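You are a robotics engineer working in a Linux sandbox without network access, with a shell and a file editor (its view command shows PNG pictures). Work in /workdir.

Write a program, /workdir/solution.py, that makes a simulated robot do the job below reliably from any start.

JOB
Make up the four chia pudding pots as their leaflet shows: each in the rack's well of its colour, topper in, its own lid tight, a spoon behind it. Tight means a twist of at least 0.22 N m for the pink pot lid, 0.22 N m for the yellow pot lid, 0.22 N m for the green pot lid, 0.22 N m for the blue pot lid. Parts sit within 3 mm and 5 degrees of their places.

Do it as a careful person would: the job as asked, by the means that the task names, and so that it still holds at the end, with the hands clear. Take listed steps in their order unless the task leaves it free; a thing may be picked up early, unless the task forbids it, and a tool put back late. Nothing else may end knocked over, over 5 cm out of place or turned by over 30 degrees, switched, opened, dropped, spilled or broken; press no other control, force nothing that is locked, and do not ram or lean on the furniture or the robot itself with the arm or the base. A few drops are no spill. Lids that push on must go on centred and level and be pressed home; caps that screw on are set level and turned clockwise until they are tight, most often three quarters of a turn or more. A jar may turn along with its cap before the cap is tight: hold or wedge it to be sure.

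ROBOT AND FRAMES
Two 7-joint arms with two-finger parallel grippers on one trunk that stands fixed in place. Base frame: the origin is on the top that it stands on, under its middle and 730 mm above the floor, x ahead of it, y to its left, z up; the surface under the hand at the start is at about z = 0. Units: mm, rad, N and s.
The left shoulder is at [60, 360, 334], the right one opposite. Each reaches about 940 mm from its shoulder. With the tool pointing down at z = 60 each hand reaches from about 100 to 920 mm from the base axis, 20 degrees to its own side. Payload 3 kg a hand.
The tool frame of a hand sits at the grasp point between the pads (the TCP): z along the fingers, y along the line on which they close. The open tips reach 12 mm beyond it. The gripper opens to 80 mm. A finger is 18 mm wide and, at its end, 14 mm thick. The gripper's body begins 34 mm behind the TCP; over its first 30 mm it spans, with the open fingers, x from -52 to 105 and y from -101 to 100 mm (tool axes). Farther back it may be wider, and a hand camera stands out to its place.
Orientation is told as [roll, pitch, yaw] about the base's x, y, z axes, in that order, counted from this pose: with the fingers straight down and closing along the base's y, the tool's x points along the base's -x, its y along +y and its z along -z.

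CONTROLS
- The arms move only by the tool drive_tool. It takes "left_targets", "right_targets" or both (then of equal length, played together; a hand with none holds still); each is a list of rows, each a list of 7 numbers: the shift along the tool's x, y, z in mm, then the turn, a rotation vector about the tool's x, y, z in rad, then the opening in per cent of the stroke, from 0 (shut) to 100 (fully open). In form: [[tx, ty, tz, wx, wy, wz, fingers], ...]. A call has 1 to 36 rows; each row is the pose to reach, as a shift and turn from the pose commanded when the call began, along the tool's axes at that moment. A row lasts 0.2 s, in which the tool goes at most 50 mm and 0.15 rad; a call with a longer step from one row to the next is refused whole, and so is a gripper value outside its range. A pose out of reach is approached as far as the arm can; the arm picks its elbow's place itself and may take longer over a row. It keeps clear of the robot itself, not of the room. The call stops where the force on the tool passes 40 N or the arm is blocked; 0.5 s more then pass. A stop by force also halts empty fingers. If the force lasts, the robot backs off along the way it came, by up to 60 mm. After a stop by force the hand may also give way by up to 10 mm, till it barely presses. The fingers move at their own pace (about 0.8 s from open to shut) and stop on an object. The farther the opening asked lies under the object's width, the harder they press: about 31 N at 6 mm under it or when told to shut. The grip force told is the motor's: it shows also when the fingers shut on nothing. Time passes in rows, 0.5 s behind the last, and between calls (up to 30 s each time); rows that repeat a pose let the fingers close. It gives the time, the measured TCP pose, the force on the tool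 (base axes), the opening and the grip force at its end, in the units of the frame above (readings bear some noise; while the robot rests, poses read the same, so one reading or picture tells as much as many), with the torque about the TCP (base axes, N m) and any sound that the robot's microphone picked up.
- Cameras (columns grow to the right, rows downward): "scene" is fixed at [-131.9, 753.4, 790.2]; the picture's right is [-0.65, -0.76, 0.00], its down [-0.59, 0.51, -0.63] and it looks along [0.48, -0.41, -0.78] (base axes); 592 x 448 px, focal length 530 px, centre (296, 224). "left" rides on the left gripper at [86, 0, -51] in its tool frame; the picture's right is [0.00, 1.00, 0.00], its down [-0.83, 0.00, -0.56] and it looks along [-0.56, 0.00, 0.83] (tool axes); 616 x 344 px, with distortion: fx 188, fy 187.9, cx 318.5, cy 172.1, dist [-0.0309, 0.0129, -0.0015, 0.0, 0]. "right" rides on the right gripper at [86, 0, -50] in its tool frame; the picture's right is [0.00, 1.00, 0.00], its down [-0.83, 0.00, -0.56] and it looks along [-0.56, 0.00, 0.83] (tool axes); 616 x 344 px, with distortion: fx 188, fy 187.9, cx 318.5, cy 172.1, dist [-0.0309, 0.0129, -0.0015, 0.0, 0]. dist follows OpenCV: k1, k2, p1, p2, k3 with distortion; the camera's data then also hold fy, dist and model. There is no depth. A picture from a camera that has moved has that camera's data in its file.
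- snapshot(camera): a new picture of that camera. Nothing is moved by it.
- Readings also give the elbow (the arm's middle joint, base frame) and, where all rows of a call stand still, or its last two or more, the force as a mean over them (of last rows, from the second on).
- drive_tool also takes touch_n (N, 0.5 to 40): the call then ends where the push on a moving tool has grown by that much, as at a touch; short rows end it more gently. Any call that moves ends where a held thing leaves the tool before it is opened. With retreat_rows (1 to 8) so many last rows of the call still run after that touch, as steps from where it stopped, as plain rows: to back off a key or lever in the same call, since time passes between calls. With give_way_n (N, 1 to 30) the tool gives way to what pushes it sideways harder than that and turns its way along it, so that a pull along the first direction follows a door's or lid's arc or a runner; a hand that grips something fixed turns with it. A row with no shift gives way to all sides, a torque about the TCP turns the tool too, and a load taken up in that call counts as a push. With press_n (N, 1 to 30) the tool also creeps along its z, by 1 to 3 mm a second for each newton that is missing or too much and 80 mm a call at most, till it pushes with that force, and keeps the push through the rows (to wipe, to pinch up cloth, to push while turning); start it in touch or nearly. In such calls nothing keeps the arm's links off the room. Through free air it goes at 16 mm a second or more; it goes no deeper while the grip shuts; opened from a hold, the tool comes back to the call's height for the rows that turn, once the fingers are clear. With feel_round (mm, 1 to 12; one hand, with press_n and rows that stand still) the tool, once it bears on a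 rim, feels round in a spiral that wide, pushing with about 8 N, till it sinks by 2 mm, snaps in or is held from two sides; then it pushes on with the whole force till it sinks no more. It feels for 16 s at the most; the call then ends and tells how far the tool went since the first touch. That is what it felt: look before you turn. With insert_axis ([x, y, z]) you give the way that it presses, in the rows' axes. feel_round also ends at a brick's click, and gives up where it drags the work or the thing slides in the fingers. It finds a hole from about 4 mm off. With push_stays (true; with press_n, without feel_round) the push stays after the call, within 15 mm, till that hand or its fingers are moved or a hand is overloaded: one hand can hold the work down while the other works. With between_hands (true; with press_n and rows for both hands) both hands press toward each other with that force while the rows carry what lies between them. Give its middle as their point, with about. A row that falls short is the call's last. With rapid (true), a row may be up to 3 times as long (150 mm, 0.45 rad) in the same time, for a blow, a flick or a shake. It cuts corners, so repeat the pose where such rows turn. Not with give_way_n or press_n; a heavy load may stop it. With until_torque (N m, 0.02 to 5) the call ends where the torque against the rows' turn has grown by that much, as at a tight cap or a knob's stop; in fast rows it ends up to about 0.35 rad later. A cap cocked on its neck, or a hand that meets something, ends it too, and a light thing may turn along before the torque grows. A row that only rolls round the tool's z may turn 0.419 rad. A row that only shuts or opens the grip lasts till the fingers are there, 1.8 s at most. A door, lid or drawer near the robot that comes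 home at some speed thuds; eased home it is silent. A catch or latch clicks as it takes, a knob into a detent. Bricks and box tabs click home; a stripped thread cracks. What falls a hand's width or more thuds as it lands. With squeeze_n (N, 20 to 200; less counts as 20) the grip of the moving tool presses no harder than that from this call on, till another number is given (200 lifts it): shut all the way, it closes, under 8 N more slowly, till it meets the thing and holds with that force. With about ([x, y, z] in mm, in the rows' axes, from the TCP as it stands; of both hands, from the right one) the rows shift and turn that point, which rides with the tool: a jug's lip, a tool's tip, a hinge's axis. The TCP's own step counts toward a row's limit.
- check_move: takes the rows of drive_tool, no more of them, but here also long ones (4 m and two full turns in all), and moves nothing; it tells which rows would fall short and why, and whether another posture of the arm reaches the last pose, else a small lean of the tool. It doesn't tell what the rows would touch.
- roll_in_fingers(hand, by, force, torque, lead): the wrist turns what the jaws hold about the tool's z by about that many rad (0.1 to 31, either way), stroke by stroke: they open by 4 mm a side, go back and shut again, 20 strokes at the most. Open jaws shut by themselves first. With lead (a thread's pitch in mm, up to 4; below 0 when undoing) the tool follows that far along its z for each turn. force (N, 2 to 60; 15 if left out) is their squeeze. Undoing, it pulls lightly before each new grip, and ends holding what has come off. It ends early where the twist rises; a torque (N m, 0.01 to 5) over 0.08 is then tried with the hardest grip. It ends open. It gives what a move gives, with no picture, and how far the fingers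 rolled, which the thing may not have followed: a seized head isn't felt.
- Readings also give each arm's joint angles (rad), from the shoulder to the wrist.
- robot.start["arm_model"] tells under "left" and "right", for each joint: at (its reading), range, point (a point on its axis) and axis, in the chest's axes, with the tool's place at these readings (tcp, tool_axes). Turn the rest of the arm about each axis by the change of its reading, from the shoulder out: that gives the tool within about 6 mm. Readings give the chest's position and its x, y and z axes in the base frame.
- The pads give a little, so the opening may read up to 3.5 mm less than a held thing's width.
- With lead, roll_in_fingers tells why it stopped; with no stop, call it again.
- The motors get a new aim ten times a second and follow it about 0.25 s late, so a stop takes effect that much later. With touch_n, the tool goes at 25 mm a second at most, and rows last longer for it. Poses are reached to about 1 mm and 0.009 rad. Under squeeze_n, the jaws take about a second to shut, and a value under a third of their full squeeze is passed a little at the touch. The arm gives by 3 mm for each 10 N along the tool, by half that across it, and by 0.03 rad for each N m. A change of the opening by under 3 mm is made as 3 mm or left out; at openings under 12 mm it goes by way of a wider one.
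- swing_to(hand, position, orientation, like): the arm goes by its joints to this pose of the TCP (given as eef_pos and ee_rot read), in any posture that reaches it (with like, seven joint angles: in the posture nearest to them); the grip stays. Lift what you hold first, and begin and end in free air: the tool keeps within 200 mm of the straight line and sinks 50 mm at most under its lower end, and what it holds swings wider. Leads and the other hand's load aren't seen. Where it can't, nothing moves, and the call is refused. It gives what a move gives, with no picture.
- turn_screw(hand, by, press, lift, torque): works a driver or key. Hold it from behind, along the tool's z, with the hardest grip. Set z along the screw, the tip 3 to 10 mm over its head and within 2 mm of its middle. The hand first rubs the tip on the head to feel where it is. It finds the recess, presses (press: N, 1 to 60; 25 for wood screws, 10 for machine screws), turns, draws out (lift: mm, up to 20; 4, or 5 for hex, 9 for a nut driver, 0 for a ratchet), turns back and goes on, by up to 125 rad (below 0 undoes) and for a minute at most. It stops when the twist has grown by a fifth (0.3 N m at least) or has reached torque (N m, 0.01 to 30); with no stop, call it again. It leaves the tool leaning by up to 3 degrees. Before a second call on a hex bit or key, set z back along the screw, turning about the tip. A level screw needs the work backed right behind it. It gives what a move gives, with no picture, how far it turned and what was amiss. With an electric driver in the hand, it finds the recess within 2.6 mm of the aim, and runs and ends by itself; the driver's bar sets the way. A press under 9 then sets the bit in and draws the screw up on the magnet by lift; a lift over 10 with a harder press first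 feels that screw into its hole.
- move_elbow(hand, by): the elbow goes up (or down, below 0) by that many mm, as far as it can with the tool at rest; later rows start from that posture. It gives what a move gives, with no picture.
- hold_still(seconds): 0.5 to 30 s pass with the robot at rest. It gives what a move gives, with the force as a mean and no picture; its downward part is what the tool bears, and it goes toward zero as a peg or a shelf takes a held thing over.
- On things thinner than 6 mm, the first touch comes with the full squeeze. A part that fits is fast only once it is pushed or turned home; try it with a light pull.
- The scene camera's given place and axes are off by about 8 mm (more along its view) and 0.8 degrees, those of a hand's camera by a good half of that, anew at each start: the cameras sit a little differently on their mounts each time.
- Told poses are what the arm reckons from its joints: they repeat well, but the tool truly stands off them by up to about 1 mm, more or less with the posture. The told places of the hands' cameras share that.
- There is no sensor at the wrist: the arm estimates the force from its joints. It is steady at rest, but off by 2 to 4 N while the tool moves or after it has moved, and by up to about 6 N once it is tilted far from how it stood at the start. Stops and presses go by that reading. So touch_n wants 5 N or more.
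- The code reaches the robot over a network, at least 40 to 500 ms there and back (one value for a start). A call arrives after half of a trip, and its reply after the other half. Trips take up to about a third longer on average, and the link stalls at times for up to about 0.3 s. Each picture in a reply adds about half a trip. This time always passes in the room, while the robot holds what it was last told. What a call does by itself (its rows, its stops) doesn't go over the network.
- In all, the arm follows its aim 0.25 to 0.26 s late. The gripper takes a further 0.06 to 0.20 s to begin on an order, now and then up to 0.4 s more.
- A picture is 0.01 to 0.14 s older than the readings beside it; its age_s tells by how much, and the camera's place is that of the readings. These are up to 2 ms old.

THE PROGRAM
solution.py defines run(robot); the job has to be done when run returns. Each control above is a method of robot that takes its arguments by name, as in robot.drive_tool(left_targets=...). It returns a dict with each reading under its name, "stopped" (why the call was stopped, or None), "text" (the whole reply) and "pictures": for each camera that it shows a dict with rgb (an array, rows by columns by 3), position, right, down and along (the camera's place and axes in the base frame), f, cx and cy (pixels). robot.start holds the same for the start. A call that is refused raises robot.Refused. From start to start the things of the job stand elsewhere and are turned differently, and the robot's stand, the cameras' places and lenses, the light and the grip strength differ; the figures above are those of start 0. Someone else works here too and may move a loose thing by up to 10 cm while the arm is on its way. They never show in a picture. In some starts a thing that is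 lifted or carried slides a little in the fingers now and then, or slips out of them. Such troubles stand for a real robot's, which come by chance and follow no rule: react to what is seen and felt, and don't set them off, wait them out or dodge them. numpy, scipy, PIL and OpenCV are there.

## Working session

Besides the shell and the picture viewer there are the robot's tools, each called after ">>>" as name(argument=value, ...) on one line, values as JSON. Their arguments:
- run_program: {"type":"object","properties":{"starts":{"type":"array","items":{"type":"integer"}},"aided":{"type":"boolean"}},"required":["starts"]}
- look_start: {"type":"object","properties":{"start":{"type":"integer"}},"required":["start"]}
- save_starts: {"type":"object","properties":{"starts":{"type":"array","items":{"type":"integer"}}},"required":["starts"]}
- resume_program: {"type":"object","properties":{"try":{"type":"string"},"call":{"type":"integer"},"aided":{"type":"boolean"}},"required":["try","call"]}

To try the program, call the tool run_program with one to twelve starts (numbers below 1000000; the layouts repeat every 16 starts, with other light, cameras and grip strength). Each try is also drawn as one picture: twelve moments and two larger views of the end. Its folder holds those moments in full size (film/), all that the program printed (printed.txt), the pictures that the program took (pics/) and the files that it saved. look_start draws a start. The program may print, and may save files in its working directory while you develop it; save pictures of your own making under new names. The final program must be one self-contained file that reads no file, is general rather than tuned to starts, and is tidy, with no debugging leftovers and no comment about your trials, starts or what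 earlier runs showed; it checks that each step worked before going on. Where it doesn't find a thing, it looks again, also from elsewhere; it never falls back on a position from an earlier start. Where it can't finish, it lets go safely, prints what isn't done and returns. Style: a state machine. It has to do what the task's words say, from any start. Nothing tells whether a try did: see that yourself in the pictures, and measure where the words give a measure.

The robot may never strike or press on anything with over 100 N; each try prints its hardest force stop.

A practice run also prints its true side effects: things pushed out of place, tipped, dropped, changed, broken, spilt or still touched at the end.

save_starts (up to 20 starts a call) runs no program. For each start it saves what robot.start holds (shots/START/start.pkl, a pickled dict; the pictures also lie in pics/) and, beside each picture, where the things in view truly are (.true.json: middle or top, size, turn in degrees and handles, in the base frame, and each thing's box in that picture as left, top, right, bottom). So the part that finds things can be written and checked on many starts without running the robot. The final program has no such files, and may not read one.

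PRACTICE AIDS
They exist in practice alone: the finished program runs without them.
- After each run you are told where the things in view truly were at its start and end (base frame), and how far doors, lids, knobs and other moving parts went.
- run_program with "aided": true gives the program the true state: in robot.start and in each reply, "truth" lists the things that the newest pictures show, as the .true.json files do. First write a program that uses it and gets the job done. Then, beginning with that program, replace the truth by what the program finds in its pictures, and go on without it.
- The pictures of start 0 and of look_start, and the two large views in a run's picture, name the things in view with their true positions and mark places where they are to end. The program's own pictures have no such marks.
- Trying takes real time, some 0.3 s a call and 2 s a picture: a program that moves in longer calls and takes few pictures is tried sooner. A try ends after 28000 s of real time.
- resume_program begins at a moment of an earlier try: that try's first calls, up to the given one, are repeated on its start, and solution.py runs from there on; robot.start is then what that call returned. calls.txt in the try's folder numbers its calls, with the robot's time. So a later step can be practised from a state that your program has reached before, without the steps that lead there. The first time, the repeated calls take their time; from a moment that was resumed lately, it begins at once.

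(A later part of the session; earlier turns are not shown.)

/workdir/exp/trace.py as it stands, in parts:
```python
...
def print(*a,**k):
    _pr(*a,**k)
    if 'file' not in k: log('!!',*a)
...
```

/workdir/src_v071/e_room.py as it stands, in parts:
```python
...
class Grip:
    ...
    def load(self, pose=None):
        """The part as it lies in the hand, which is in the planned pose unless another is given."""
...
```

View /workdir/runs/079_start1091/film.png

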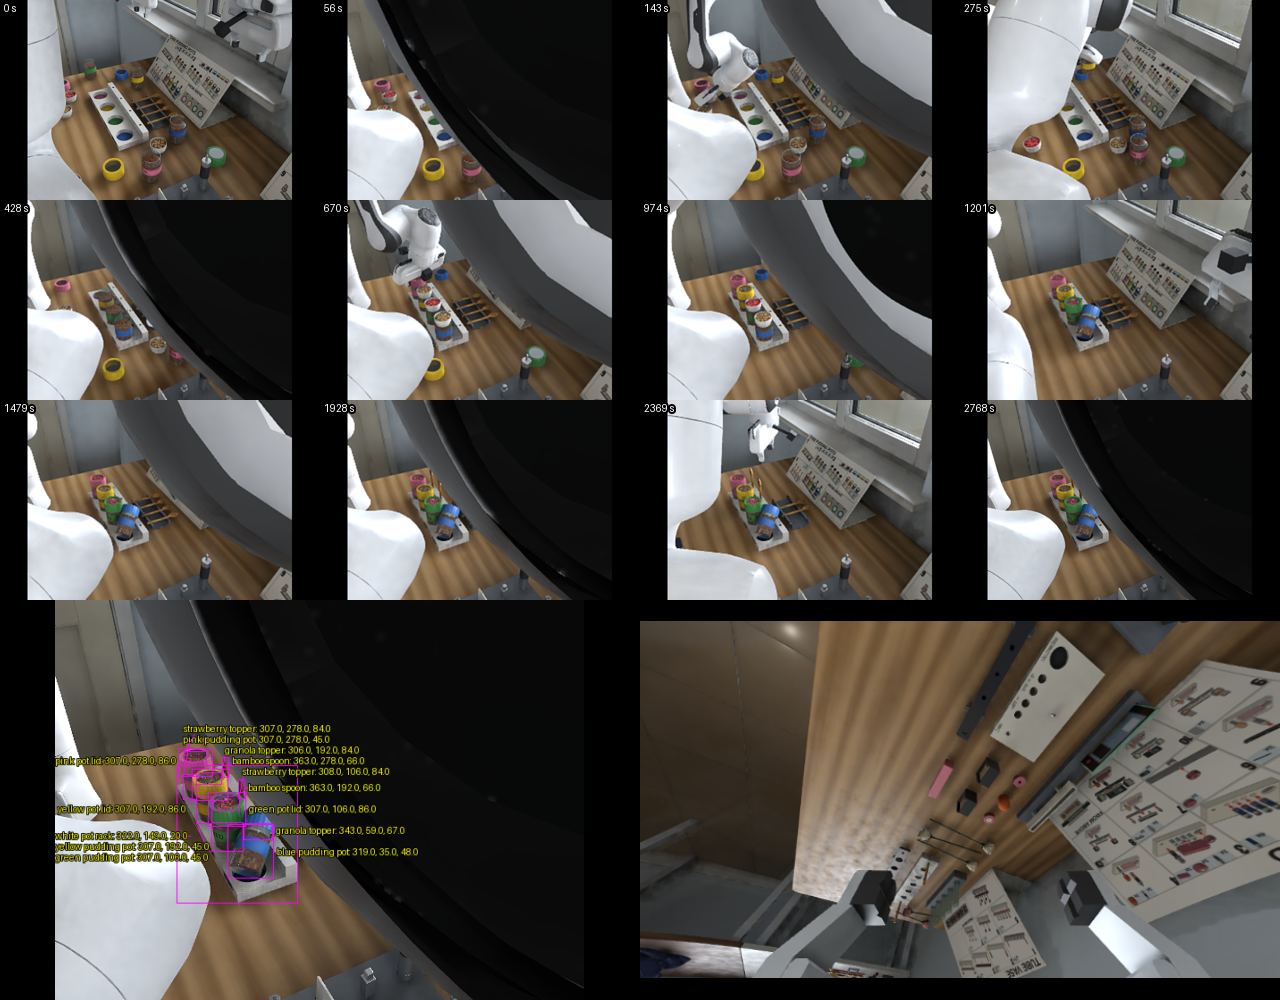

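```bash
cd /workdir; sed -n '/^== fetch blue lid/,$p' runs/079_start1091/log.txt | grep -v "check\|fit near\|move_elbow" | sed 's/STOP stopped in row \([0-9]*\) ([a-z]* hand): the \([a-z]*\) .*/STOP \2/' | cut -c1-150 | head -62; grep -n "def insert" -B42 -A62 src/f_job.py
```

```text
== fetch blue lid on
#540 l14 t1091 [446.2 406.2 112.3] [10.   0.1] F [-0.4  0.4  0.8] Mz 0.05 w79.9
   approach left blue lid [445.  406.6   0. ] cost 0 yaw 10 lean 0 hold None+0 tilt 0
#542 pic 60
   fit blue lid [444.2 405.7   0. ] d [-0.8 -1.   0. ] tilt 0.0 sup 0.93 n 138
   fit blue lid [443.4 405.6  27.5] d [-0.8 -0.   0. ] tilt 180.0 sup 0.66 n 85
#543 l2 t1093 [444.3 405.9 113.2] [10.  -0.3] F [-0.7  0.4  0.1] Mz 0.02 w79.9
#544 l16 t1097 [443.7 405.3  47.5] [10.   0.1] F [-1.5  0.8  1.4] Mz 0.09 w79.9 touch_n=9
#545 l8 t1099 [443.9 405.6  18.9] [10.   0.1] F [-1.  -0.1  1.3] Mz 0.09 w79.9 touch_n=7.0
#546 l2 t1101 [443.9 405.6  18.7] [10.   0.1] F [-0.9  0.   1.3] Mz 0.10 w57.9
#547 l4 t1102 [444.3 405.4 113.1] [10.1 -0.2] F [-1.2  1.4 -1. ] Mz -0.07 w57.9
== insert blue lid on
#549 l17 t1107 [305.2  20.7 161.1] [-50.2   0. ] F [0.6 0.7 0.7] Mz 0.02 w57.9
#551 pic 61
   fit blue lid [305.7  20.  142.5] d [ 0.3 -0.4  0.1] tilt 0.3 sup 0.64 n 68
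   fit blue lid [306.2  19.2 139.7] d [ 0.9 -1.2  2.3] tilt 3.1 sup 0.53 n 58
   fit blue lid [306.1  19.7 131.2] d [ 0.7 -0.6 -1.2] tilt 0.1 sup 0.12 n 15
   fit blue lid [306.1  19.5 126.6] d [ 0.8 -0.8 -0.8] tilt 0.0 sup 0.13 n 17
   measure_load [-0.8  0.1 18.6] lean 0.3
   fit rack [321.6 147.   -0.5] d [ 0.5 -1.3 -0.5] tilt 0.0 sup 0.74 n 192
   aim [307.8  17.5  76. ]
#552 l3 t1110 [307.2  17.5 120.8] [-50.2   0.4] F [-0.9  0.6  0.2] Mz 0.15 w57.9
#553 l2 t1111 [307.5  18.6 120.6] [-50.1   0.4] F [-1.5 -0.1  0.1] Mz 0.14 w57.9
#554 l2 t1112 [307.1  17.8 120.6] [-49.7   0.3] F [-0.9  0.1 -0.5] Mz 0.10 w57.9
#555 l8 t1114 [307.3  17.6  96.3] [-50.1   0.3] F [-1.3  0.2 -0.1] Mz 0.09 w57.9 touch_n=7.0 STOP force
   short_of 1.7
#556 l2 t1115 [307.6  18.   95.5] [-50.1   0.3] F [-0.4  0.8 -2.4] Mz 0.08 w70.6
#557 l3 t1117 [307.6  17.9 150.9] [-50.1   0.3] F [-0.6  0.3 -0.6] Mz 0.03 w70.8
#558 pic 62
   fit blue lid [308.5  16.5  81.2] d [ 0.8 -1.3  4.2] tilt 0.7 sup 0.03 n 5
   look_at None
#560 l17 t1122 [406.2  78.4 208.9] [-139.8    0.3] F [-2.6 -1.3 -0.8] Mz 0.08 w79.9
#562 pic 63
#564 l23 t1129 [263.3  77.3 208.9] [-39.2  -0.1] F [ 0.4  0.7 -0.6] Mz 0.00 w79.9
#566 pic 64
   fit rack [320.9 147.7   0. ] d [-0.6  0.7  0. ] tilt 0.0 sup 0.66 n 612
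   fit rack [360.6 159.4   0. ] d [-3.   4.4  0. ] tilt 0.0 sup 0.20 n 162
   fit rack [320.9 147.7   0. ] d [-0.6  0.7  0. ] tilt 0.0 sup 0.66 n 615
   fit blue lid [306.5  18.2  77.8] d [-0.  -0.4  0.8] tilt 0.1 sup 0.02 n 5
   look_at None
== look_round blue lid on
#568 l23 t1138 [220.3 637.3 399.2] [60.1  0.1] F [ 0.7  0.9 -0.9] Mz -0.01 w79.9
#571 r20 t1144 [ 389.5 -189.8  340.1] [ 0.1 34.1] F [-1.2  0.3 -0.1] Mz -0.18 w80.1
#573 pic 65
#575 r11 t1148 [390.3  69.8 339.5] [ 0.1 34.1] F [-1.3 -1.8 -1.9] Mz -0.16 w80.1
#577 pic 66
#579 r33 t1158 [ 219.1 -636.8  400.9] [-60.    0.1] F [-1.2  0.4  0. ] Mz 0.14 w80.1
#582 l13 t1164 [389.5 459.3 339.9] [-0.2 34.3] F [-0.7 -0.1 -2.6] Mz 0.00 w79.9
#583 pic 67
#585 l11 t1167 [390.1 200.6 340.7] [-0.1 34. ] F [ 0.   0.9 -1.6] Mz 0.10 w79.9
#586 pic 68
   fit rack [623.2 157.5   0. ] d [-0.8 -0.5  0. ] tilt 0.0 sup 0.09 n 38
   fit rack [601.1 195.2   0. ] d [ 9.1 -2.8  0. ] tilt 0.0 sup 0.24 n 121
   fit rack [321.1 147.2   0. ] d [ 0.2 -0.5  0. ] tilt 0.0 sup 0.92 n 177
   fit rack [321.8 146.7   0. ] d [ 0.7 -0.6  0. ] tilt 0.0 sup 0.91 n 688
   fit spoon comb [440.3 107.5   0. ] d [0.3 1.5 0. ] tilt 0.0 sup 0.91 n 528
   fit spoon comb [440.6 144.1   0. ] d [-1.4 -7.9  0. ] tilt 0.0 sup 0.71 n 419
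   fit spoon comb [440.3 107.6   0. ] d [-0.1 -0.1  0. ] tilt 0.0 sup 0.91 n 528
#588 l7 t1178 [450.3 329.9 340.8] [-0.1 33.8] F [-0.8 -2.2 -2.6] Mz -0.09 w79.9
#589 pic 69
#591 l13 t1182 [328.5 620.  340.8] [ 0.3 33.8] F [ 1.2 -1.5 -2.2] Mz 0.04 w79.9
#592 pic 70
511-            foot = self.measure_seat(picture, self.room.rack.seat(load.part, colour))
512-            if norm((load.tool_pose(foot, yaw)[0] - arm.place)[:2]) < 8 and abs(load.lean - lean) < rad(4):
513-                return foot, yaw
514-        raise Trouble(f"the {load.part.name} does not keep still in the fingers")
515-
516-    def short_of(self, foot):
517-        arm = self.grip.arm
518-        return (arm.place + arm.axes @ self.load.place - foot)[2]
519-
520-    def lower_round_part(self, foot, yaw):
521-        arm, part = self.grip.arm, self.load.part
522-        point, axes = self.load.tool_pose(foot, yaw)
523-        arm.settle_at(point + (part.entry - part.seat + 6) * UP, axes)
524-        if not arm.feel_to(point - 4 * UP, axes):
525-            arm.feel_to(point - 12 * UP, axes)
526-        for _ in range(2):
527-            self.check_load()
528-            if self.short_of(foot) < part.tolerance:
529-                return True
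530-            arm.stay(2, feel_round=3, **arm.pressing(LIGHT_PUSH))
531-            arm.ease_off()
532-        return self.short_of(foot) < part.tolerance
533-
534-    def lower_spoon(self, foot, yaw):
535-        """Peck for the hole, each time where it most likely is after the misses so far."""
536-        arm, load, depth = self.grip.arm, self.load, Spoon.entry - Spoon.seat
537-        offsets = np.array(list(product(np.arange(-6, 6.1, 0.3), np.arange(-4.5, 4.6, 0.3), [0])))
538-        places, chance = foot + offsets @ rot_z(yaw).T, np.exp(-0.5 * (offsets ** 2) @ vec(0.25, 0.45, 0))
539-        for _ in range(MOST_PECKS):
540-            point, axes = load.tool_pose(places[chance.argmax()], yaw)
541-            arm.settle_at(point + (depth + 4) * UP, axes)
542-            for push in (5, 10):
543-                if self.short_of(foot) > 1:
544-                    arm.feel_to(point, axes, push)
545-            self.check_load()
546-            if self.short_of(foot) < Spoon.tolerance:
547-                return True
548-            missed = arm.place + arm.axes @ load.place
549-            chance *= 1 - 0.8 * np.exp(-((places - missed)[:, :2] ** 2).sum(1) / PECK_AREA)
550-            arm.move_to(arm.place + 4 * UP)
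551-        return False
552-
553:    def insert(self):
554-        arm, part = self.grip.arm, self.load.part
555-        lower = self.lower_spoon if isinstance(part, Spoon) else self.lower_round_part
556-        for doubt in (False, True, True):
557-            if lower(*self.aim(doubt)):
558-                break
559-            arm.move_to(arm.place + ABOVE * UP)
560-        else:
561-            raise Trouble(f"the {part.name} does not go in")
562-        self.put_in_rack(part, arm.axes @ self.load.axes)
563-        self.let_go()
564-        if not part.is_at(self.look_at([arm.camera.snap()], part)):
565-            return State.CHECK
566-        self.step.done = True
567-        return State.CHOOSE
568-
569-    def put_in_rack(self, part, axes):
570-        rack = self.room.rack
571-        part.rest_on(Seat(rack.point(rack.seat(part, self.step.colour))))
572-        if isinstance(part, Spoon):
573-            part.stand(at_height(part.place, Pot.seat), axes)
574-            if part in self.room.comb.spoons:
575-                self.room.comb.spoons.remove(part)
576-        rack.filling(type(part), self.step.colour).append(part)
577-        if part not in self.room.parts:
578-            self.room.parts.append(part)
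579-
580-    def let_go(self):
581-        arm, part = self.grip.arm, self.load.part
582-        self.load = None
583-        arm.set_opening(part.width + (27 if isinstance(part, Spoon) else 12))
584-        away = arm.place - 45 * arm.axes[:, 2] if isinstance(part, Spoon) else arm.place + 20 * UP
585-        arm.move([(away, arm.axes), (away + 35 * UP, arm.axes)])
586-
587-    def look_at(self, pictures, part):
588-        """How a part in the rack sits, or None if it is not there."""
589-        fits = [fit_shape(part.outline, pictures, part.place + up * UP, part.axes, part.leeway, (8, 5, 3, 2))
590-                for up in part.rests]
591-        fit = max(fits, key=lambda f: f.support - 0.005 * norm(f.place - part.place))
592-        return fit if fit.holds(0.75 * part.least_support) and part.matches(pictures, fit) else None
593-
594-    # -- Turning a part in its place ------------------------------------------------------------
595-
596-    def hover_for(self, sweeps, tips, opening):
597-        """Bring a hand over some fingertips' place, for the first of some sweeps that it can make."""
598-        for sweep in sweeps[:20]:
599-            arm, turning = sweep.arm, sweep.poses(tips)
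600-            self.make_way_for(arm)
601-            arm.opening = opening
602-            way = self.room.way_to(arm, sweep.point(tips) + ABOVE * UP, sweep.first, sweep.lean,
603-                                   after=turning + sweep.poses(tips + 2 * ABOVE * UP)[-1:])
604-            if way:
605-                arm.travel(way)
606-                return sweep
607-        raise Trouble("no hand can turn it")
608-
609-    def come_down(self, sweep, tips, part):
610-        arm, (point, axes) = sweep.arm, sweep.poses(tips)[0]
611-        arm.settle_at(point + 28 * UP, axes)
612-        if arm.is_barred(point, axes):
613-            raise Trouble(f"the fingers met something beside the {part.name}")
614-
615-    def screw(self, sweep, lid, angle, push, **options):
```

```bash
cd /workdir; python3 dev/show.py runs/079_start1091 61:307,20,80,90 62:307,20,80,90 63:307,20,60,110 64:307,20,60,110 >/dev/null; python3 - <<'E'
import pickle
S=pickle.load(open('/workdir/runs/079_start1091/saved.pkl','rb'))
for i in (61,62,63,64):
    r=S[i]; T=r['truth']; T=T if isinstance(T,list) else T['things']
    print(i,r.get('call'),[(t['name'],t['centre'],t['yaw']) for t in T if 'blue' in t['name'] or 'rack' in t['name'] or ('granola' in t['name'] and t['centre'][1]<100)])
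E
grep -n "def measure_seat" -B3 -A32 src/f_job.py; grep -n "class Lid" -A40 src/d_shapes.py
```

```text
61 551 [('white pot rack', [322.0, 146.0, 20.0], -90.0), ('granola topper', [308.0, 17.0, 84.0], -69.0), ('blue pudding pot', [308.0, 17.0, 45.0], -113.0)]
62 558 [('white pot rack', [322.0, 146.0, 20.0], -90.0), ('granola topper', [344.0, 56.0, 67.0], -58.0), ('blue pudding pot', [320.0, 32.0, 48.0], -99.0)]
63 562 [('white pot rack', [322.0, 146.0, 20.0], -90.0), ('granola topper', [344.0, 56.0, 67.0], -58.0), ('blue pudding pot', [320.0, 32.0, 48.0], -99.0)]
64 566 [('white pot rack', [322.0, 146.0, 20.0], -90.0), ('granola topper', [344.0, 56.0, 67.0], -58.0), ('blue pudding pot', [320.0, 32.0, 48.0], -99.0)]
478-            rack.take(fit)
479-        return shown
480-
481:    def measure_seat(self, picture, seat):
482-        """Where a point of the rack is, by the edges round it."""
483-        rack = self.room.rack
484-        fit = fit_shape(rack.outline_round(seat, 100), [picture], rack.place, rack.axes, vec(1, 1, 1, 0, 0, 0), (2, 2))
485-        return fit.place + fit.axes @ seat if fit.holds(0.5, 40) else rack.point(seat)
486-
487-    def look_past_load(self):
488-        """Find the rack anew from higher up and aside, where the load hides less of it."""
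489-        arm = self.grip.arm
490-        yaw, _ = yaw_and_lean(arm.axes)
491-        lean = max(self.load.lean, 0)
492-        axes = attitude(yaw, lean)
493-        points = [at_height(arm.place + 80 * heading(yaw + turn), 170 + norm(self.load.place)) for turn in ASIDE]
494-        point = min(points, key=lambda p: max(EASY, self.room.cost(arm, [p], axes, arm.width)))
495-        self.travel(arm, arm.within_reach(point, axes), yaw, lean)
496-        picture = arm.camera.snap()
497-        self.measure_load(picture)
498-        self.locate_rack([picture])
499-
500-    def aim(self, doubt):
501-        """Bring the load over its seat and look. Gives the seat's place and the hand's yaw."""
502-        arm, load, colour = self.grip.arm, self.load, self.step.colour
503-        if doubt:
504-            self.look_past_load()
505-        for _ in range(4):
506-            yaw, lean = self.carry_to(self.room.seat_for(load.part, colour)), load.lean
507-            picture = arm.camera.snap()
508-            self.measure_load(picture)
509-            if not doubt and not self.shows_rack(picture):
510-                return self.aim(doubt=True)
511-            foot = self.measure_seat(picture, self.room.rack.seat(load.part, colour))
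512-            if norm((load.tool_pose(foot, yaw)[0] - arm.place)[:2]) < 8 and abs(load.lean - lean) < rad(4):
513-                return foot, yaw
268:class Lid(Part):
269-    radius, height, width = LID_RADIUS, LID_HEIGHT, 58.4
270-    tips, entry, seat, tolerance = 6.0, 97.0, 77.0, 4.0
271-
272-    def outline(self, eye):
273-        window = circle(LID_HEIGHT * UP, LID_WINDOW, "outside", self.kind, 48)
274-        if eye[2] - LID_HEIGHT < 0.2 * norm(eye[:2]):
275-            window = seen_through(window, eye, 0 * UP, LID_RADIUS - 4)
276-        return [brim(LID_RADIUS, 0, -1, eye, self.kind), brim(LID_TOP_RADIUS, LID_HEIGHT, 1, eye, self.kind),
277-                window, *flanks(LID_RADIUS, 0, LID_HEIGHT - 2, eye, self.kind)]
278-
279-    def matches(self, pictures, fit):
280-        """It fits no better the other way up."""
281-        if self.astray or fit.place[2] > 1:
282-            return True
283-        flipped = fit_shape(self.outline, pictures, fit.place + LID_HEIGHT * UP, rot_y(math.pi), self.spread)
284-        return fit.count > 1.04 * flipped.count
285-
286-    def template(self, x, y):
287-        r = np.hypot(x, y)
288-        return [(self.kind, 0.0, r - LID_RADIUS), (self.kind, LID_HEIGHT, r - LID_TOP_RADIUS),
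289-                (self.kind, LID_HEIGHT, LID_WINDOW - r)]
290-
291-
292-class Spoon(Part):
293-    """Its z runs from the handle's end to the bowl, and its hollow faces its -x. In the rail it has no slot."""
294-    radius, height, width = BOWL_WIDTH / 2, SPOON_LENGTH, 6.9
295-    entry, seat, tolerance, rests = RAIL_TOP, 29.0, 4.0, (0, 8, 16, 24)
296-    spread, play = vec(2, 2, 0, 0, 0, 0), vec(0.2, 1.5, 2, 0.02, 0, 0)
297-    leeway, least_support = vec(2, 2, 4, 0.06, 0.06, 0), 0.55
298-
299-    def __init__(self, slot):
300-        super().__init__("spoon", "spoon")
301-        self.slot = slot
302-
303-    def stand(self, foot, axes):
304-        self.slot, self.place, self.axes = None, foot, rot_z(yaw_of(axes))
305-
306-    def outline(self, eye):
307-        bowl = spokes(40)
308-        out = np.stack([0 * bowl[:, 0], bowl[:, 1], bowl[:, 0]], -1)
```

View /workdir/v/a.png

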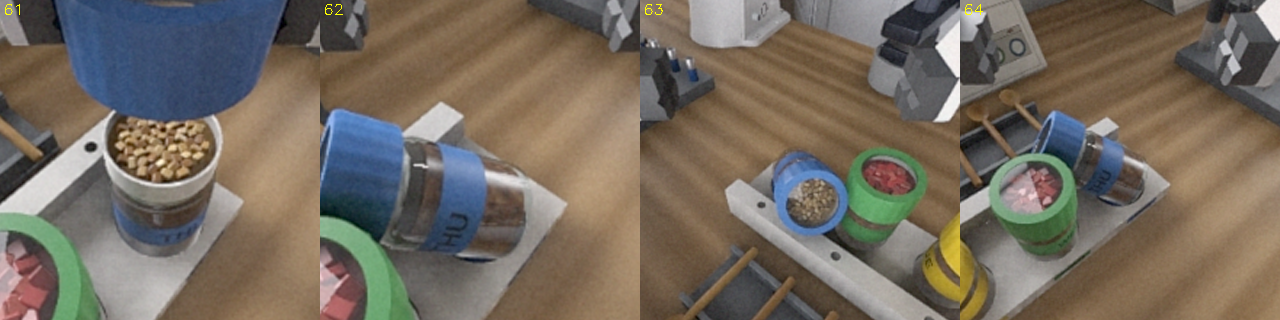

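```bash
cd /workdir; cat exp/e50.py | head -40; sed -n 553,560p runs/079_start1091/calls.txt | cut -c1-260; grep -n "def close_on" -B16 -A22 src/b_arm.py; grep -n "^LID_\|LID_RADIUS =" src/*.py; grep -n "squeeze" src/*.py
```

```text
LR=Job.look_round
def experiment(job):
    Job.look_round=LR
    for arm in job.arms.values(): arm.readings=arm.robot.start; arm.opening=arm.width
    job.worker=job.arms['left']; job.mishap=job.worker.place; job.parked={job.arms['right']}
    ch=Job.choose; n=[0]
    def choose(self):
        n[0]+=1
        return State.END if n[0]>2 else ch(self)
    Job.choose=choose
    job.run()
553 1110.8 s drive_tool
554 1111.9 s drive_tool
555 1114.0 s drive_tool
556 1115.3 s drive_tool
557 1116.6 s drive_tool
558 1116.7 s snapshot
559 1117.5 s check_move
560 1121.6 s drive_tool
209-    def travel(self, way):
210-        """Follow a route, and bring the elbow back up if it has wandered to the side."""
211-        self.move(way)
212-        if abs(self.read("joint angles")[2]) > 0.3:
213-            self.readings = self.robot.move_elbow(hand=self.side, by=300)
214-
215-    def swing_home(self):
216-        """Rise and go by the joints to the parking place, into a posture with the elbow up."""
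217-        self.move_to(self.within_reach(at_height(self.place, max(self.place[2], 300)), self.axes))
218-        self.readings = self.robot.swing_to(hand=self.side, position=self.home.tolist(), like=HOME_JOINTS,
219-                                            orientation=[0.0, 0.0, self.bearing(self.home)])
220-
221-    def set_opening(self, opening):
222-        self.opening = opening
223-        self.stay(2)
224-
225:    def close_on(self, width, name):
226-        self.set_opening(0)
227-        if abs(self.width - width) > 3:
228-            raise Trouble(f"the fingers closed to {self.width:.0f} mm instead of on the {name}")
229-
230-
231-
src/d_shapes.py:14:LID_RADIUS, LID_HEIGHT, LID_TOP_RADIUS, LID_WINDOW = 29.45, 27.5, 28.65, 21.65
src/f_job.py:231:LID_OPENING, BOWL_OPENING, BOWL_TIPS, BOWL_THICKNESS = 70.0, 22.0, 95.5, 5.0
```

```bash
cd /workdir; cat > solution.py <<'E'
import numpy as np
from PIL import Image
def run(robot):
    ims=[]
    def note(tag,r):
        print(tag,np.round(r['left_eef_pos'],1),np.round(r['left_ft_force'],1),r['left_grip_width'],r['left_grip_force'],r['stopped'])
    def snap():
        r=robot.snapshot(camera='left'); ims.append(r['pictures']['left']['rgb'][60:344,130:506])
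        T=r['truth']; T=T if isinstance(T,list) else T['things']
        print('   ',[(t['name'],t['centre'],t['yaw']) for t in T if 'blue' in t['name']])
    note('start',robot.start); snap()
    o=70.4/80*100
    note('open',robot.drive_tool(left_targets=[[0,0,0,0,0,0,o]]*2)); snap()
    for dz in (4,6,10,15,20,20):
        note('up',robot.drive_tool(left_targets=[[0,0,-dz,0,0,0,o]]*2)); snap()
    Image.fromarray(np.vstack([np.hstack(ims[:4]),np.hstack(ims[4:])])).resize((1280,484)).save('steps.png')
E
```

```text
(no output)
```

>>> resume_program(try="079_start1091", call=555, aided=true)

```text
start 1091: the program ran to its end; ended at 1123 s after 15 calls; force stops 0; side effects: none; picture: runs/080_start1091/film.png
truly, at the start (base frame, mm): white pot rack middle [323.0, 150.0, 20.0], turned -90.0 degrees; pink pudding pot middle [320.0, -150.0, 39.0], turned -79.0 degrees; strawberry topper middle [115.0, -89.0, 13.0], turned -64.0 degrees; bamboo spoon middle [457.0, 176.0, 20.0], turned 89.0 degrees; yellow pudding pot middle [478.0, 306.0, 39.0], turned -102.0 degrees; granola topper middle [164.0, 242.0, 13.0], turned -110.0 degrees; bamboo spoon middle [457.0, 130.0, 20.0], turned 89.0 degrees; green pudding pot middle [326.0, 476.0, 39.0], turned 101.0 degrees; strawberry topper middle [201.0, 332.0, 13.0], turned -74.0 degrees; bamboo spoon middle [456.0, 84.0, 20.0], turned 89.0 degrees; blue pudding pot middle [460.0, -54.0, 39.0], turned -94.0 degrees; granola topper middle [384.0, -67.0, 13.0], turned -101.0 degrees; bamboo spoon middle [456.0, 38.0, 20.0], turned 89.0 degrees; pink pot lid middle [193.0, 431.0, 14.0], turned -27.0 degrees; yellow pot lid middle [230.0, -91.0, 14.0], turned -54.0 degrees; green pot lid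 middle [514.0, -184.0, 14.0], turned -111.0 degrees
truly, at the end (base frame, mm): white pot rack middle [322.0, 146.0, 20.0], turned -90.0 degrees; pink pudding pot middle [306.0, 276.0, 45.0], turned -25.0 degrees; strawberry topper middle [308.0, 104.0, 84.0], turned -123.0 degrees; bamboo spoon middle [457.0, 176.0, 20.0], turned 89.0 degrees; yellow pudding pot middle [306.0, 190.0, 45.0], turned 15.0 degrees; granola topper middle [343.0, 57.0, 68.0], turned -68.0 degrees; bamboo spoon middle [457.0, 130.0, 20.0], turned 89.0 degrees; green pudding pot middle [307.0, 104.0, 45.0], turned -68.0 degrees; strawberry topper middle [306.0, 276.0, 84.0], turned 79.0 degrees; bamboo spoon middle [456.0, 84.0, 20.0], turned 89.0 degrees; blue pudding pot middle [320.0, 34.0, 48.0], turned -118.0 degrees; bamboo spoon middle [456.0, 38.0, 20.0], turned 89.0 degrees; pink pot lid middle [306.0, 276.0, 86.0], turned 18.0 degrees; yellow pot lid middle [306.0, 190.0, 86.0], turned 85.0 degrees; green pot lid middle [307.0, 104.0, 86.0], turned 33.0 degrees; blue pot lid middle [347.0, 62.0, 72.0], turned 157.0 degrees
start [307.3  17.7  95.9] [-1.3  0.2 -0.1] 57.9 21.5 stopped in row 8 (left hand): the force on the tool changed by as much as was asked; the commanded pose now lies on the row's line, as far along as the tool got
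    [('blue pudding pot', [308.0, 17.0, 45.0], -113.0)]
open [307.3  18.1  95.6] [-0.3  0.6 -1.7] 70.6 0.0 None
    [('blue pudding pot', [305.0, 16.0, 46.0], -111.0)]
up [307.6  18.3  99.1] [ 0.2  1.3 -3.1] 70.6 0.1 None
    [('blue pudding pot', [305.0, 16.0, 50.0], -111.0)]
up [307.   17.9 105.2] [-0.4  1.7 -3. ] 70.6 0.1 None
    [('blue pudding pot', [305.0, 15.0, 56.0], -111.0)]
up [306.9  17.9 115.3] [-0.3  0.4 -1. ] 71.1 0.2 None
    [('blue pudding pot', [303.0, 14.0, 58.0], -111.0)]
up [307.1  17.3 130.7] [-0.7  0.7 -1.4] 70.8 0.1 None
    [('blue pudding pot', [320.0, 34.0, 48.0], -118.0)]
up [307.1  17.2 151.2] [-0.9 -0.6 -2.1] 70.8 0.1 None
    [('blue pudding pot', [320.0, 34.0, 48.0], -118.0)]
up [307.5  17.3 171.1] [-0.7  0.2 -0.9] 70.8 0.1 None
    [('blue pudding pot', [320.0, 34.0, 48.0], -118.0)]
```

```bash
cd /workdir; ls runs/080_start1091
```

```text
calls.txt
film
film.png
pics
printed.txt
solution.py
steps.png
```

View /workdir/runs/080_start1091/steps.png

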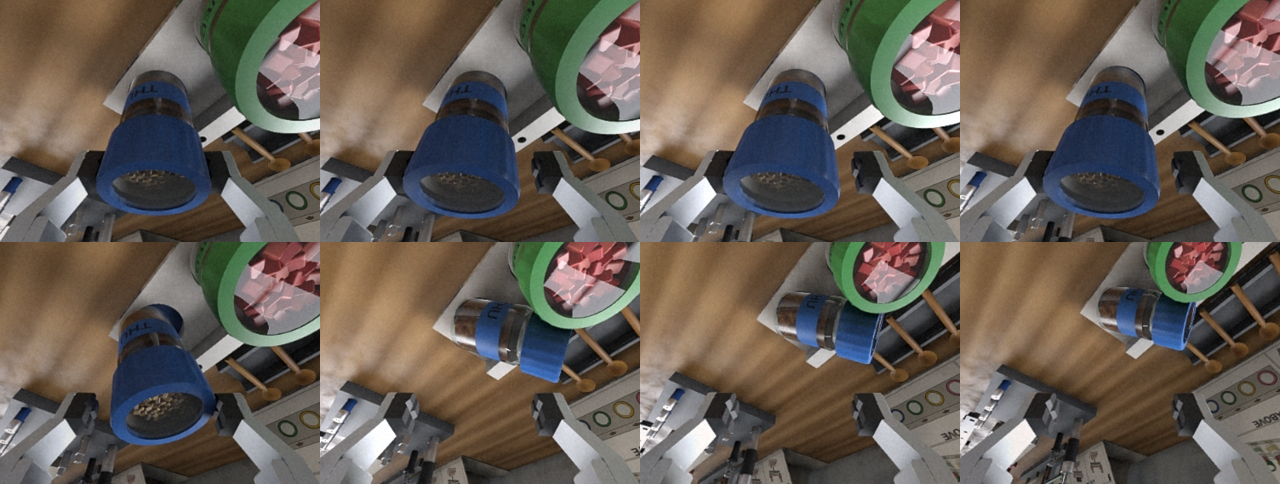

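```bash
cd /workdir; cat > exp/cling_head.py <<'E'
import numpy as np
from PIL import Image
def run(robot):
    ims=[]
    def note(tag,r):
        print(tag,np.round(r['left_eef_pos'],1),np.round(r['left_ft_force'],1),r['left_grip_width'],r['left_grip_force'],r['stopped'],end=' ')
    def snap():
        r=robot.snapshot(camera='left'); ims.append(r['pictures']['left']['rgb'][60:344,130:506])
        T=r['truth']; T=T if isinstance(T,list) else T['things']
        print([(t['centre'],t['yaw']) for t in T if 'blue' in t['name']])
    def do(tag,x=0,y=0,z=0,w=0,o=70.4,n=2,**k):
        note(tag,robot.drive_tool(left_targets=[[x,y,z,0,0,w,o/0.8]]*n,**k)); snap()
    plan(do,robot)
    ims+= [ims[-1]*0]*(8-len(ims))
    Image.fromarray(np.vstack([np.hstack(ims[:4]),np.hstack(ims[4:8])])).resize((1280,484)).save('steps.png')
E
cat exp/cling_head.py - > solution.py <<'E'
def plan(do,robot):
    do('open'); do('down',z=3); do('down',z=3); do('down',z=4); do('up',z=-10); do('up',z=-5); do('up',z=-5)
E
```

```text
(no output)
```

>>> resume_program(try="079_start1091", call=555, aided=true)

```text
start 1091: the program ran to its end; ended at 1123 s after 14 calls; force stops 0; side effects: none; picture: runs/081_start1091/film.png
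truly, at the start (base frame, mm): white pot rack middle [323.0, 150.0, 20.0], turned -90.0 degrees; pink pudding pot middle [320.0, -150.0, 39.0], turned -79.0 degrees; strawberry topper middle [115.0, -89.0, 13.0], turned -64.0 degrees; bamboo spoon middle [457.0, 176.0, 20.0], turned 89.0 degrees; yellow pudding pot middle [478.0, 306.0, 39.0], turned -102.0 degrees; granola topper middle [164.0, 242.0, 13.0], turned -110.0 degrees; bamboo spoon middle [457.0, 130.0, 20.0], turned 89.0 degrees; green pudding pot middle [326.0, 476.0, 39.0], turned 101.0 degrees; strawberry topper middle [201.0, 332.0, 13.0], turned -74.0 degrees; bamboo spoon middle [456.0, 84.0, 20.0], turned 89.0 degrees; blue pudding pot middle [460.0, -54.0, 39.0], turned -94.0 degrees; granola topper middle [384.0, -67.0, 13.0], turned -101.0 degrees; bamboo spoon middle [456.0, 38.0, 20.0], turned 89.0 degrees; pink pot lid middle [193.0, 431.0, 14.0], turned -27.0 degrees; yellow pot lid middle [230.0, -91.0, 14.0], turned -54.0 degrees; green pot lid middle [514.0, -184.0, 14.0], turned -111.0 degrees
truly, at the end (base frame, mm): white pot rack middle [322.0, 146.0, 20.0], turned -90.0 degrees; pink pudding pot middle [306.0, 276.0, 45.0], turned -25.0 degrees; strawberry topper middle [308.0, 104.0, 84.0], turned -123.0 degrees; bamboo spoon middle [457.0, 176.0, 20.0], turned 89.0 degrees; granola topper middle [308.0, 18.0, 84.0], turned -66.0 degrees; bamboo spoon middle [457.0, 130.0, 20.0], turned 89.0 degrees; green pudding pot middle [308.0, 104.0, 45.0], turned -68.0 degrees; strawberry topper middle [306.0, 276.0, 84.0], turned 79.0 degrees; bamboo spoon middle [456.0, 84.0, 20.0], turned 89.0 degrees; blue pudding pot middle [307.0, 18.0, 45.0], turned -111.0 degrees; granola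 topper middle [306.0, 190.0, 84.0], turned 167.0 degrees; bamboo spoon middle [456.0, 38.0, 20.0], turned 89.0 degrees; pink pot lid middle [306.0, 276.0, 86.0], turned 18.0 degrees; yellow pot lid middle [306.0, 190.0, 86.0], turned 85.0 degrees; green pot lid middle [308.0, 104.0, 86.0], turned 33.0 degrees; blue pot lid middle [307.0, 18.0, 91.0], turned -173.0 degrees
open [307.3  18.2  95.6] [-0.4  0.8 -2.4] 70.6 0.1 None [([305.0, 16.0, 46.0], -111.0), ([304.0, 14.0, 93.0], -173.0)]
down [307.5  17.5  93. ] [-1.4  0.8  1.3] 70.8 0.0 None [([307.0, 18.0, 45.0], -111.0), ([307.0, 18.0, 91.0], -173.0)]
down [307.7  17.8  90. ] [-1.1  0.1  2.5] 70.8 0.0 None [([307.0, 18.0, 45.0], -111.0), ([307.0, 18.0, 91.0], -173.0)]
down [307.8  17.7  86.3] [-1.2  0.3  1.5] 70.8 0.0 None [([307.0, 18.0, 45.0], -111.0), ([307.0, 18.0, 91.0], -173.0)]
up [306.7  18.1  95.5] [-2.  -0.8 -1.6] 70.8 0.1 None [([307.0, 18.0, 45.0], -111.0), ([307.0, 18.0, 91.0], -173.0)]
up [307.7  17.6 100.7] [-2.3 -0.5 -1.9] 70.8 0.0 None [([307.0, 18.0, 45.0], -111.0), ([307.0, 18.0, 91.0], -173.0)]
up [307.6  17.7 105.8] [-2.3 -0.2 -1.9] 70.8 0.2 None [([307.0, 18.0, 45.0], -111.0), ([307.0, 18.0, 91.0], -173.0)]
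```

```bash
cd /workdir; wc -l src/*.py; sed -n 222,480p src/f_job.py
```

```text
    94 src/a_geom.py
   231 src/b_arm.py
   273 src/c_sight.py
   435 src/d_shapes.py
   418 src/e_room.py
   797 src/f_job.py
  2248 total
RECIPE = ((0, State.FETCH, Pot, "{} pot in its well"), (1, State.FETCH, Topper, "topper in the {} pot"),
          (2, State.FETCH, Lid, "{} lid on"), (2, State.TIGHTEN, Lid, "{} lid tight"),
          (3, State.FETCH, Spoon, "spoon behind the {} pot"), (3, State.TURN, Spoon, "spoon facing the {} pot"))
AFTER_TROUBLE = {State.SURVEY: State.SURVEY, State.CHECK: State.SURVEY, State.RELEASE: State.SET_DOWN,
                 State.SET_DOWN: State.FINISH, State.INSPECT: State.CHOOSE, State.FINISH: State.END}
MOST_TRIES, MOST_SURVEYS, MOST_INSPECTIONS, MOST_MOVES, MOST_REMEDIES = 5, 15, 4, 2, 8
LIGHT_PUSH, MEDIUM_PUSH, _, FIRM_PUSH = PUSH_STEPS = (10.0, 18.0, 24.0, 29.0)
TIGHT_TWIST = 0.26
RUN_DOWN, LONGEST_STROKE, FIRM_STROKE = rad(470), rad(240), rad(45)
LID_OPENING, BOWL_OPENING, BOWL_TIPS, BOWL_THICKNESS = 70.0, 22.0, 95.5, 5.0
MOST_PECKS, PECK_AREA = 30, 1.3
MEETING, MEETING_LEAN, MEETING_ROLL = vec(460, 0, 320), rad(-50), rad(83)
ASIDE = np.radians([0, 45, -45, 90, -90])


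class Job(Crew):
    def __init__(self, robot):
        super().__init__(robot)
        self.refused = robot.Refused
        self.steps = [Step(stage, state, shape, colour, text.format(colour))
                      for colour in COLOURS for stage, state, shape, text in RECIPE]
        self.step = self.grip = self.spot = None
        self.suspect = None  # a part that, if it is lost, may be in the step's place
        self.surveys = self.inspections = 0

    def run(self):
        states = {State.SURVEY: self.look_round, State.STAND_UP: self.stand_up, State.HAND_OVER: self.hand_over,
                  State.MAKE_ROOM: self.make_room, State.CHOOSE: self.choose,
                  State.FETCH: self.fetch, State.LAY_DOWN: self.lay_down, State.INSERT: self.insert,
                  State.TIGHTEN: self.tighten, State.TURN: self.turn, State.CHECK: self.check,
                  State.RELEASE: self.release, State.SET_DOWN: self.set_down, State.INSPECT: self.inspect,
                  State.FINISH: self.finish}
        state = State.SURVEY
        while state is not State.END:
            try:
                state = states[state]()
            except (Trouble, self.refused) as trouble:
                print(f"{self.step.text if self.step else 'Looking round'}: {trouble}")
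                state = AFTER_TROUBLE.get(state, State.RELEASE)

    def look_round(self):
        self.surveys += 1
        if self.surveys > MOST_SURVEYS:
            return State.FINISH
        self.survey(SURVEY_SHIFTS[(self.surveys - 1) % len(SURVEY_SHIFTS)])
        return State.STAND_UP

    def upcoming(self):
        """The next open step of each pot; a pot whose step has been given up is left as it is."""
        steps = [next((s for s in self.steps if s.colour == colour and not s.done), None) for colour in COLOURS]
        return [step for step in steps if step and step.tries < MOST_TRIES]

    def choose(self):
        if not self.upcoming():
            return State.INSPECT if self.inspections < MOST_INSPECTIONS else State.FINISH
        self.step = min(self.upcoming(), key=lambda step: (step.stage, step.tries, step.state is State.FETCH))
        self.step.tries += 1
        self.grip = self.suspect = None
        return self.step.state

    # -- Taking a part ------------------------------------------------------------------------

    def loose_parts(self):
        return [part for part in self.room.parts if not part.astray and part not in self.room.rack.inside()]

    def way_to_seat(self, arm, load, seat, before=()):
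        """The yaw at which a hand can lower a load to a seat and the route there, or None."""
        for _, yaw in seat_yaws(self.room, arm, load, seat)[:12:2]:
            over, _ = load.tool_pose(seat.place + seat.rise * UP, yaw)
            down_and_up = [load.tool_pose(seat.place + up * UP, yaw) for up in (-4, ABOVE, 2 * ABOVE)]
            way = self.room.way_to(arm, over, yaw, load.lean, load, before, down_and_up)
            if way:
                return yaw, way
        return None

    def carry_to(self, seat):
        """Bring the load over a seat. Gives the hand's yaw there."""
        found = self.way_to_seat(self.grip.arm, self.load, seat)
        if not found:
            raise Trouble(f"the hand cannot bring the {self.load.part.name} to its place")
        self.grip.arm.travel(found[1])
        self.check_load()
        return found[0]

    def spot_for_load(self):
        spots = spots_for(self.room, self.arms.values(), self.load.part)
        return next((spot for spot in spots if self.way_to_seat(self.grip.arm, self.load, spot)), None)

    def approach(self, parts, seat):
        """Bring a hand to where it can take one of some parts and carry it to a seat. Tells whether one can."""
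        grips = [grip for part in parts for grip in grips_for(self.room, self.arms.values(), part, seat)]
        for grip in sorted(grips, key=lambda g: g.cost + 2 * (g.arm in self.parked))[:16]:
            arm, poses = grip.arm, [(place, grip.axes) for place in grip.places()]
            self.make_way_for(arm)
            arm.opening = FULL_OPENING
            way = self.room.way_to(arm, grip.lookout(), grip.yaw, grip.lean, after=poses)
            if way:
                self.grip = grip
                arm.travel(way)
                if seat is None or self.way_to_seat(arm, grip.load(), seat, poses + poses[::-1]):
                    return True
        return False

    def pick_up(self):
        grip = self.grip
        arm, part = grip.arm, grip.part
        picture = arm.camera.snap()
        if not self.confirm(self.room.comb if isinstance(part, Spoon) else part, [picture]):
            raise Trouble(f"the {part.name} is not where it was")
        if isinstance(part, Spoon):
            if not self.confirm(part, [picture]):
                self.room.comb.spoons.remove(part)
                raise Trouble("the spoon is not in its slot")
            grip.yaw = yaw_of(part.axes, 2)
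        hover, over, around = grip.places()
        arm.opening = grip.opening
        arm.move_to(hover, grip.axes)
        if arm.is_barred(over, grip.axes, 9) or arm.is_barred(around, grip.axes):
            raise Trouble(f"the fingers met something beside the {part.name}")
        arm.close_on(part.width, part.name)
        self.load, self.suspect = grip.load(arm.pose), part
        arm.move([(over, grip.axes), (hover, grip.axes)])
        self.check_load()

    def fetch(self):
        step, room = self.step, self.room
        parts = [part for part in self.loose_parts() if step.takes(part)]
        if not parts:
            self.suspect = next((part for part in room.kit if step.takes(part) and part not in room.parts), None)
            raise Trouble("the part has not been found")
        if not self.approach(parts, room.seat_for(parts[0], step.colour)):
            raise Trouble(f"no hand can take the {parts[0].name}")
        self.pick_up()
        if self.grip.lean > STEADY_LEAN:
            self.spot = self.spot_for_load()
            if self.spot:
                return State.LAY_DOWN
        return State.INSERT

    def stand_up(self):
        """Look closely at a part that lies astray, and take up what has to be moved so that it stands again."""
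        room, arms = self.room, self.arms.values()
        self.step = self.grip = self.suspect = None
        for stray in (part for part in room.parts if part.astray and part.moves < MOST_REMEDIES):
            stray.moves += 1
            pictures = self.views_of(stray.middle, list(product(YAWS[::3], (80, 180, 260))))
            if not self.find_astray(stray, pictures, stray.middle, 60, stray.middle[2:]):
                raise Trouble(f"the {stray.name} is not where it was")
            for _, part, self.spot in remedies(room, arms, stray)[:8]:
                if self.approach([part], self.spot):
                    self.pick_up()
                    return State.LAY_DOWN if self.spot else State.HAND_OVER
        return State.MAKE_ROOM

    def hand_over(self):
        """Hold out a part that is upside down, and let the other hand take it by its other end."""
        giver, part = self.grip.arm, self.load.part
        taker = next(arm for arm in self.arms.values() if arm is not giver)
        yaw, self.load.tilt = taker.outward * math.pi / 2, math.pi / 2
        away = 110 * heading(yaw)
        self.travel(giver, MEETING - away, yaw, MEETING_LEAN)
        self.measure_load(giver.camera.snap())
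        giver.settle_at(*self.load.tool_pose(MEETING, yaw))
        self.check_load()
        point = giver.place + giver.axes @ (self.load.place + (part.tips + tip_drop(0)) * self.load.axes[:, 2])
        level = attitude(-yaw, -math.pi / 2)
        across = level @ rot_z(-taker.outward * MEETING_ROLL)
        self.parked.discard(taker)
        taker.opening = FULL_OPENING
        self.travel(taker, point + away, -yaw, MEETING_LEAN)
        taker.move([(point + away, level), (point + away, across), (point + 0.4 * away, across)])
        if taker.is_barred(point, across):
            raise Trouble(f"the fingers met something beside the {part.name}")
        taker.close_on(part.width, part.name)
        giver.set_opening(FULL_OPENING)
        part.rest_on(Seat(part.middle - part.extent(tilt_of(part.axes)) * UP))
        self.worker, self.grip = taker, Grip(0, taker, part, taker.bearing(part.place), 0.0)
        self.load = self.grip.load()
        giver.move([(MEETING - away, giver.axes), (MEETING - away, attitude(yaw, MEETING_LEAN))])
        self.park(giver)
        taker.move([(point, level), (point, attitude(-yaw, MEETING_LEAN))])
        self.check_load()
        self.spot = self.spot_for_load()
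        if not self.spot:
            raise Trouble(f"there is no room for the {part.name}")
        return State.LAY_DOWN

    def make_room(self):
        """Take up a part if the pots in the rack would be in the way of the hand that is to fetch it."""
        room, arms = self.room, self.arms.values()
        self.step = self.grip = self.suspect = None
        parts = [part for part in self.loose_parts() if isinstance(part, (Topper, Lid)) and part.moves < MOST_MOVES]
        for part in sorted(parts, key=lambda p: p.moves):
            spots = spots_for(room, arms, part) if hemmed_in(room, arms, part) else ()
            self.spot = next((spot for spot in spots if grips_for(room, arms, part, spot)), None)
            if self.spot and self.approach([part], self.spot):
                part.moves += 1
                self.pick_up()
                return State.LAY_DOWN
        return State.CHOOSE

    def lay_down(self):
        """Put the load on a bare spot of the table, from which it is taken anew."""
        arm, part, yaw = self.grip.arm, self.load.part, self.carry_to(self.spot)
        righted = part.astray and self.spot.yaw is None
        if righted:
            self.measure_load(arm.camera.snap())
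            yaw = self.carry_to(self.spot)
        arm.is_barred(*self.load.tool_pose(self.spot.place - UP, yaw))
        down, axes = arm.pose
        self.let_go()
        self.suspect = None
        part.rest_on(self.spot)
        if not part.astray and not self.sees_standing(part) and not isinstance(part, Pot):
            self.wipe_off(down, axes)
            if not self.sees_standing(part) and righted:
                raise Trouble(f"the {part.name} does not stand")
        return State.CHOOSE if self.step else State.STAND_UP

    def sees_standing(self, part):
        return self.find(part, [self.worker.camera.snap()], part.place, vec(40, 40))

    def wipe_off(self, down, axes):
        """Dip the open hand to the table, in case the part that it has let go there clings to a finger."""
        up = self.worker.place
        self.worker.feel_to(down - 4 * UP, axes, 12)
        self.worker.move_to(up)

    def holding(self):
        return self.load is not None and abs(self.grip.arm.width - self.load.part.width) < 4

    def check_load(self):
        if not self.holding():
            raise Trouble(f"the {self.load.part.name} has left the fingers")

    # -- Putting it in place ------------------------------------------------------------------

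    def measure_load(self, picture):
        """See how the part lies in the fingers by now."""
        load = self.load
        place, axes = picture.tool_place + picture.tool_axes @ load.place, picture.tool_axes @ load.axes
        frame = picture.tool_axes @ attitude(0, load.lean).T
        fits = [fit_shape(load.part.outline, [picture], start, axes, load.part.play, (8, 5, 3, 2), frame)
                for start in place - np.outer((0, 5, 10, 15), frame[:, 2])]
        fit = max(fits, key=lambda f: f.support - 0.02 * norm(f.place - place))
        if fit.holds(0.3):
            load.place = picture.tool_axes.T @ (fit.place - picture.tool_place)
            load.axes = picture.tool_axes.T @ fit.axes
        picture.hide(picture.tool_place + load.points() @ picture.tool_axes.T)

    def shows_rack(self, picture):
        """Whether a picture bears out the rack's pose. The more edges it shows, the more it may correct it."""
        rack = self.room.rack
        fit = fit_shape(rack.outline, [picture], rack.place, rack.axes, vec(4, 4, 1, 0, 0, 0.01), (8, 5, 3, 2))
        shown = fit.holds(0.52) and norm(fit.place - rack.place) < fit.count / 25
        if shown:
            rack.take(fit)
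        return shown
```

```bash
cd /workdir; sed -n '700,$p' src/f_job.py
```

```text
    # -- Checking, making good, and the end -----------------------------------------------------

    def audit(self, colour):
        """Look at the uppermost part in a well and at its spoon, and open the steps that do not hold.

        A part that sits askew is loose again where it is. Tells whether none has been lost.
        """
        rack, count = self.room.rack, len(self.room.parts)
        sides = [(rack.yaw + yaw, 180) for yaw in VIEW_YAWS]
        pictures = self.views_of(rack.point((rack.well(colour) + rack.hole(colour)) / 2), sides)
        self.locate_rack(pictures)
        for part in rack.stacks[colour][-1:] + rack.spoons[colour]:
            fit, steps = self.look_at(pictures, part), [s for s in self.steps if s.colour == colour and s.takes(part)]
            if fit and isinstance(part, Lid):
                part.place[2] = np.clip(fit.place[2], Lid.seat - THREAD_DEPTH, Lid.seat)
                steps[1].done &= fit.place[2] < Lid.seat - THREAD_DEPTH / 2
            if fit and isinstance(part, Spoon) and not rack.holds_upright(fit, colour):
                part.take(fit)
                steps[1].done = False
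            if part.is_at(fit) or (fit and isinstance(part, Spoon)):
                steps[0].done = True
                continue
            rack.filling(type(part), colour).remove(part)
            for step in steps:
                step.done = False
            if fit and fit.place[2] > part.seat + 1.5:
                part.place = fit.place
            else:
                self.room.parts.remove(part)
        return len(self.room.parts) == count

    def check(self):
        """See whether the step's part is in its place after all, or no longer is."""
        step, rack = self.step, self.room.rack
        if step is None:
            return State.SURVEY
        if self.suspect is not None and self.suspect not in rack.inside():
            self.put_in_rack(self.suspect, self.worker.axes)
        if any(step.takes(part) for part in rack.inside([step.colour])) and self.audit(step.colour):
            return State.CHOOSE
        return State.SURVEY

    def inspect(self):
        """Look at all four pots once more."""
        rack = self.room.rack
        self.inspections += 1
        colours = sorted(COLOURS, key=lambda colour: norm(rack.point(rack.well(colour)) - self.worker.place))
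        none_lost = all([self.audit(colour) for colour in colours if rack.inside([colour])])
        if not self.upcoming():
            return State.FINISH
        return State.CHOOSE if none_lost else State.SURVEY

    def put_back(self):
        """Take the load back to where it came from."""
        grip, load = self.grip, self.load
        hover, over, around = grip.places()
        lean = grip.lean if grip.hold else load.lean
        self.travel(grip.arm, hover, grip.yaw, lean)
        grip.arm.move_to(over)
        grip.arm.feel_to(around - 5 * UP, attitude(grip.yaw, lean))
        self.let_go()
        self.suspect = None

    def release(self):
        """Get the working hand empty and clear."""
        arm = self.worker
        self.mishap = arm.place
        arm.ease_off()
        if self.holding():
            self.put_back()
        else:
            if self.grip and not self.suspect:
                self.room.barred.append((self.grip.places()[-1], self.grip.axes))
            self.load = None
            arm.set_opening(min(arm.width + 12, FULL_OPENING) if arm.opening == 0 else arm.opening)
            arm.move_to(arm.within_reach(arm.place + ABOVE * UP, arm.axes))
        return State.CHECK

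    def set_down(self):
        """Lower a load that cannot be taken back onto what is under it."""
        if self.holding():
            self.worker.feel_to(at_height(self.worker.place, 0), self.worker.axes)
            self.let_go()
        self.load = None
        return State.SURVEY

    def finish(self):
        left = [step.text for step in self.steps if not step.done]
        print("Not done: " + "; ".join(left) if left else "All four pots are made up.")
        side = self.worker.side if self.worker else "left"
        self.view_from(*min((view for view in SURVEY_VIEWS if view[0] == side),
                            key=lambda view: abs(view[2] - self.room.rack.place[1])))
        return State.END


def run(robot):
    Job(robot).run()
```

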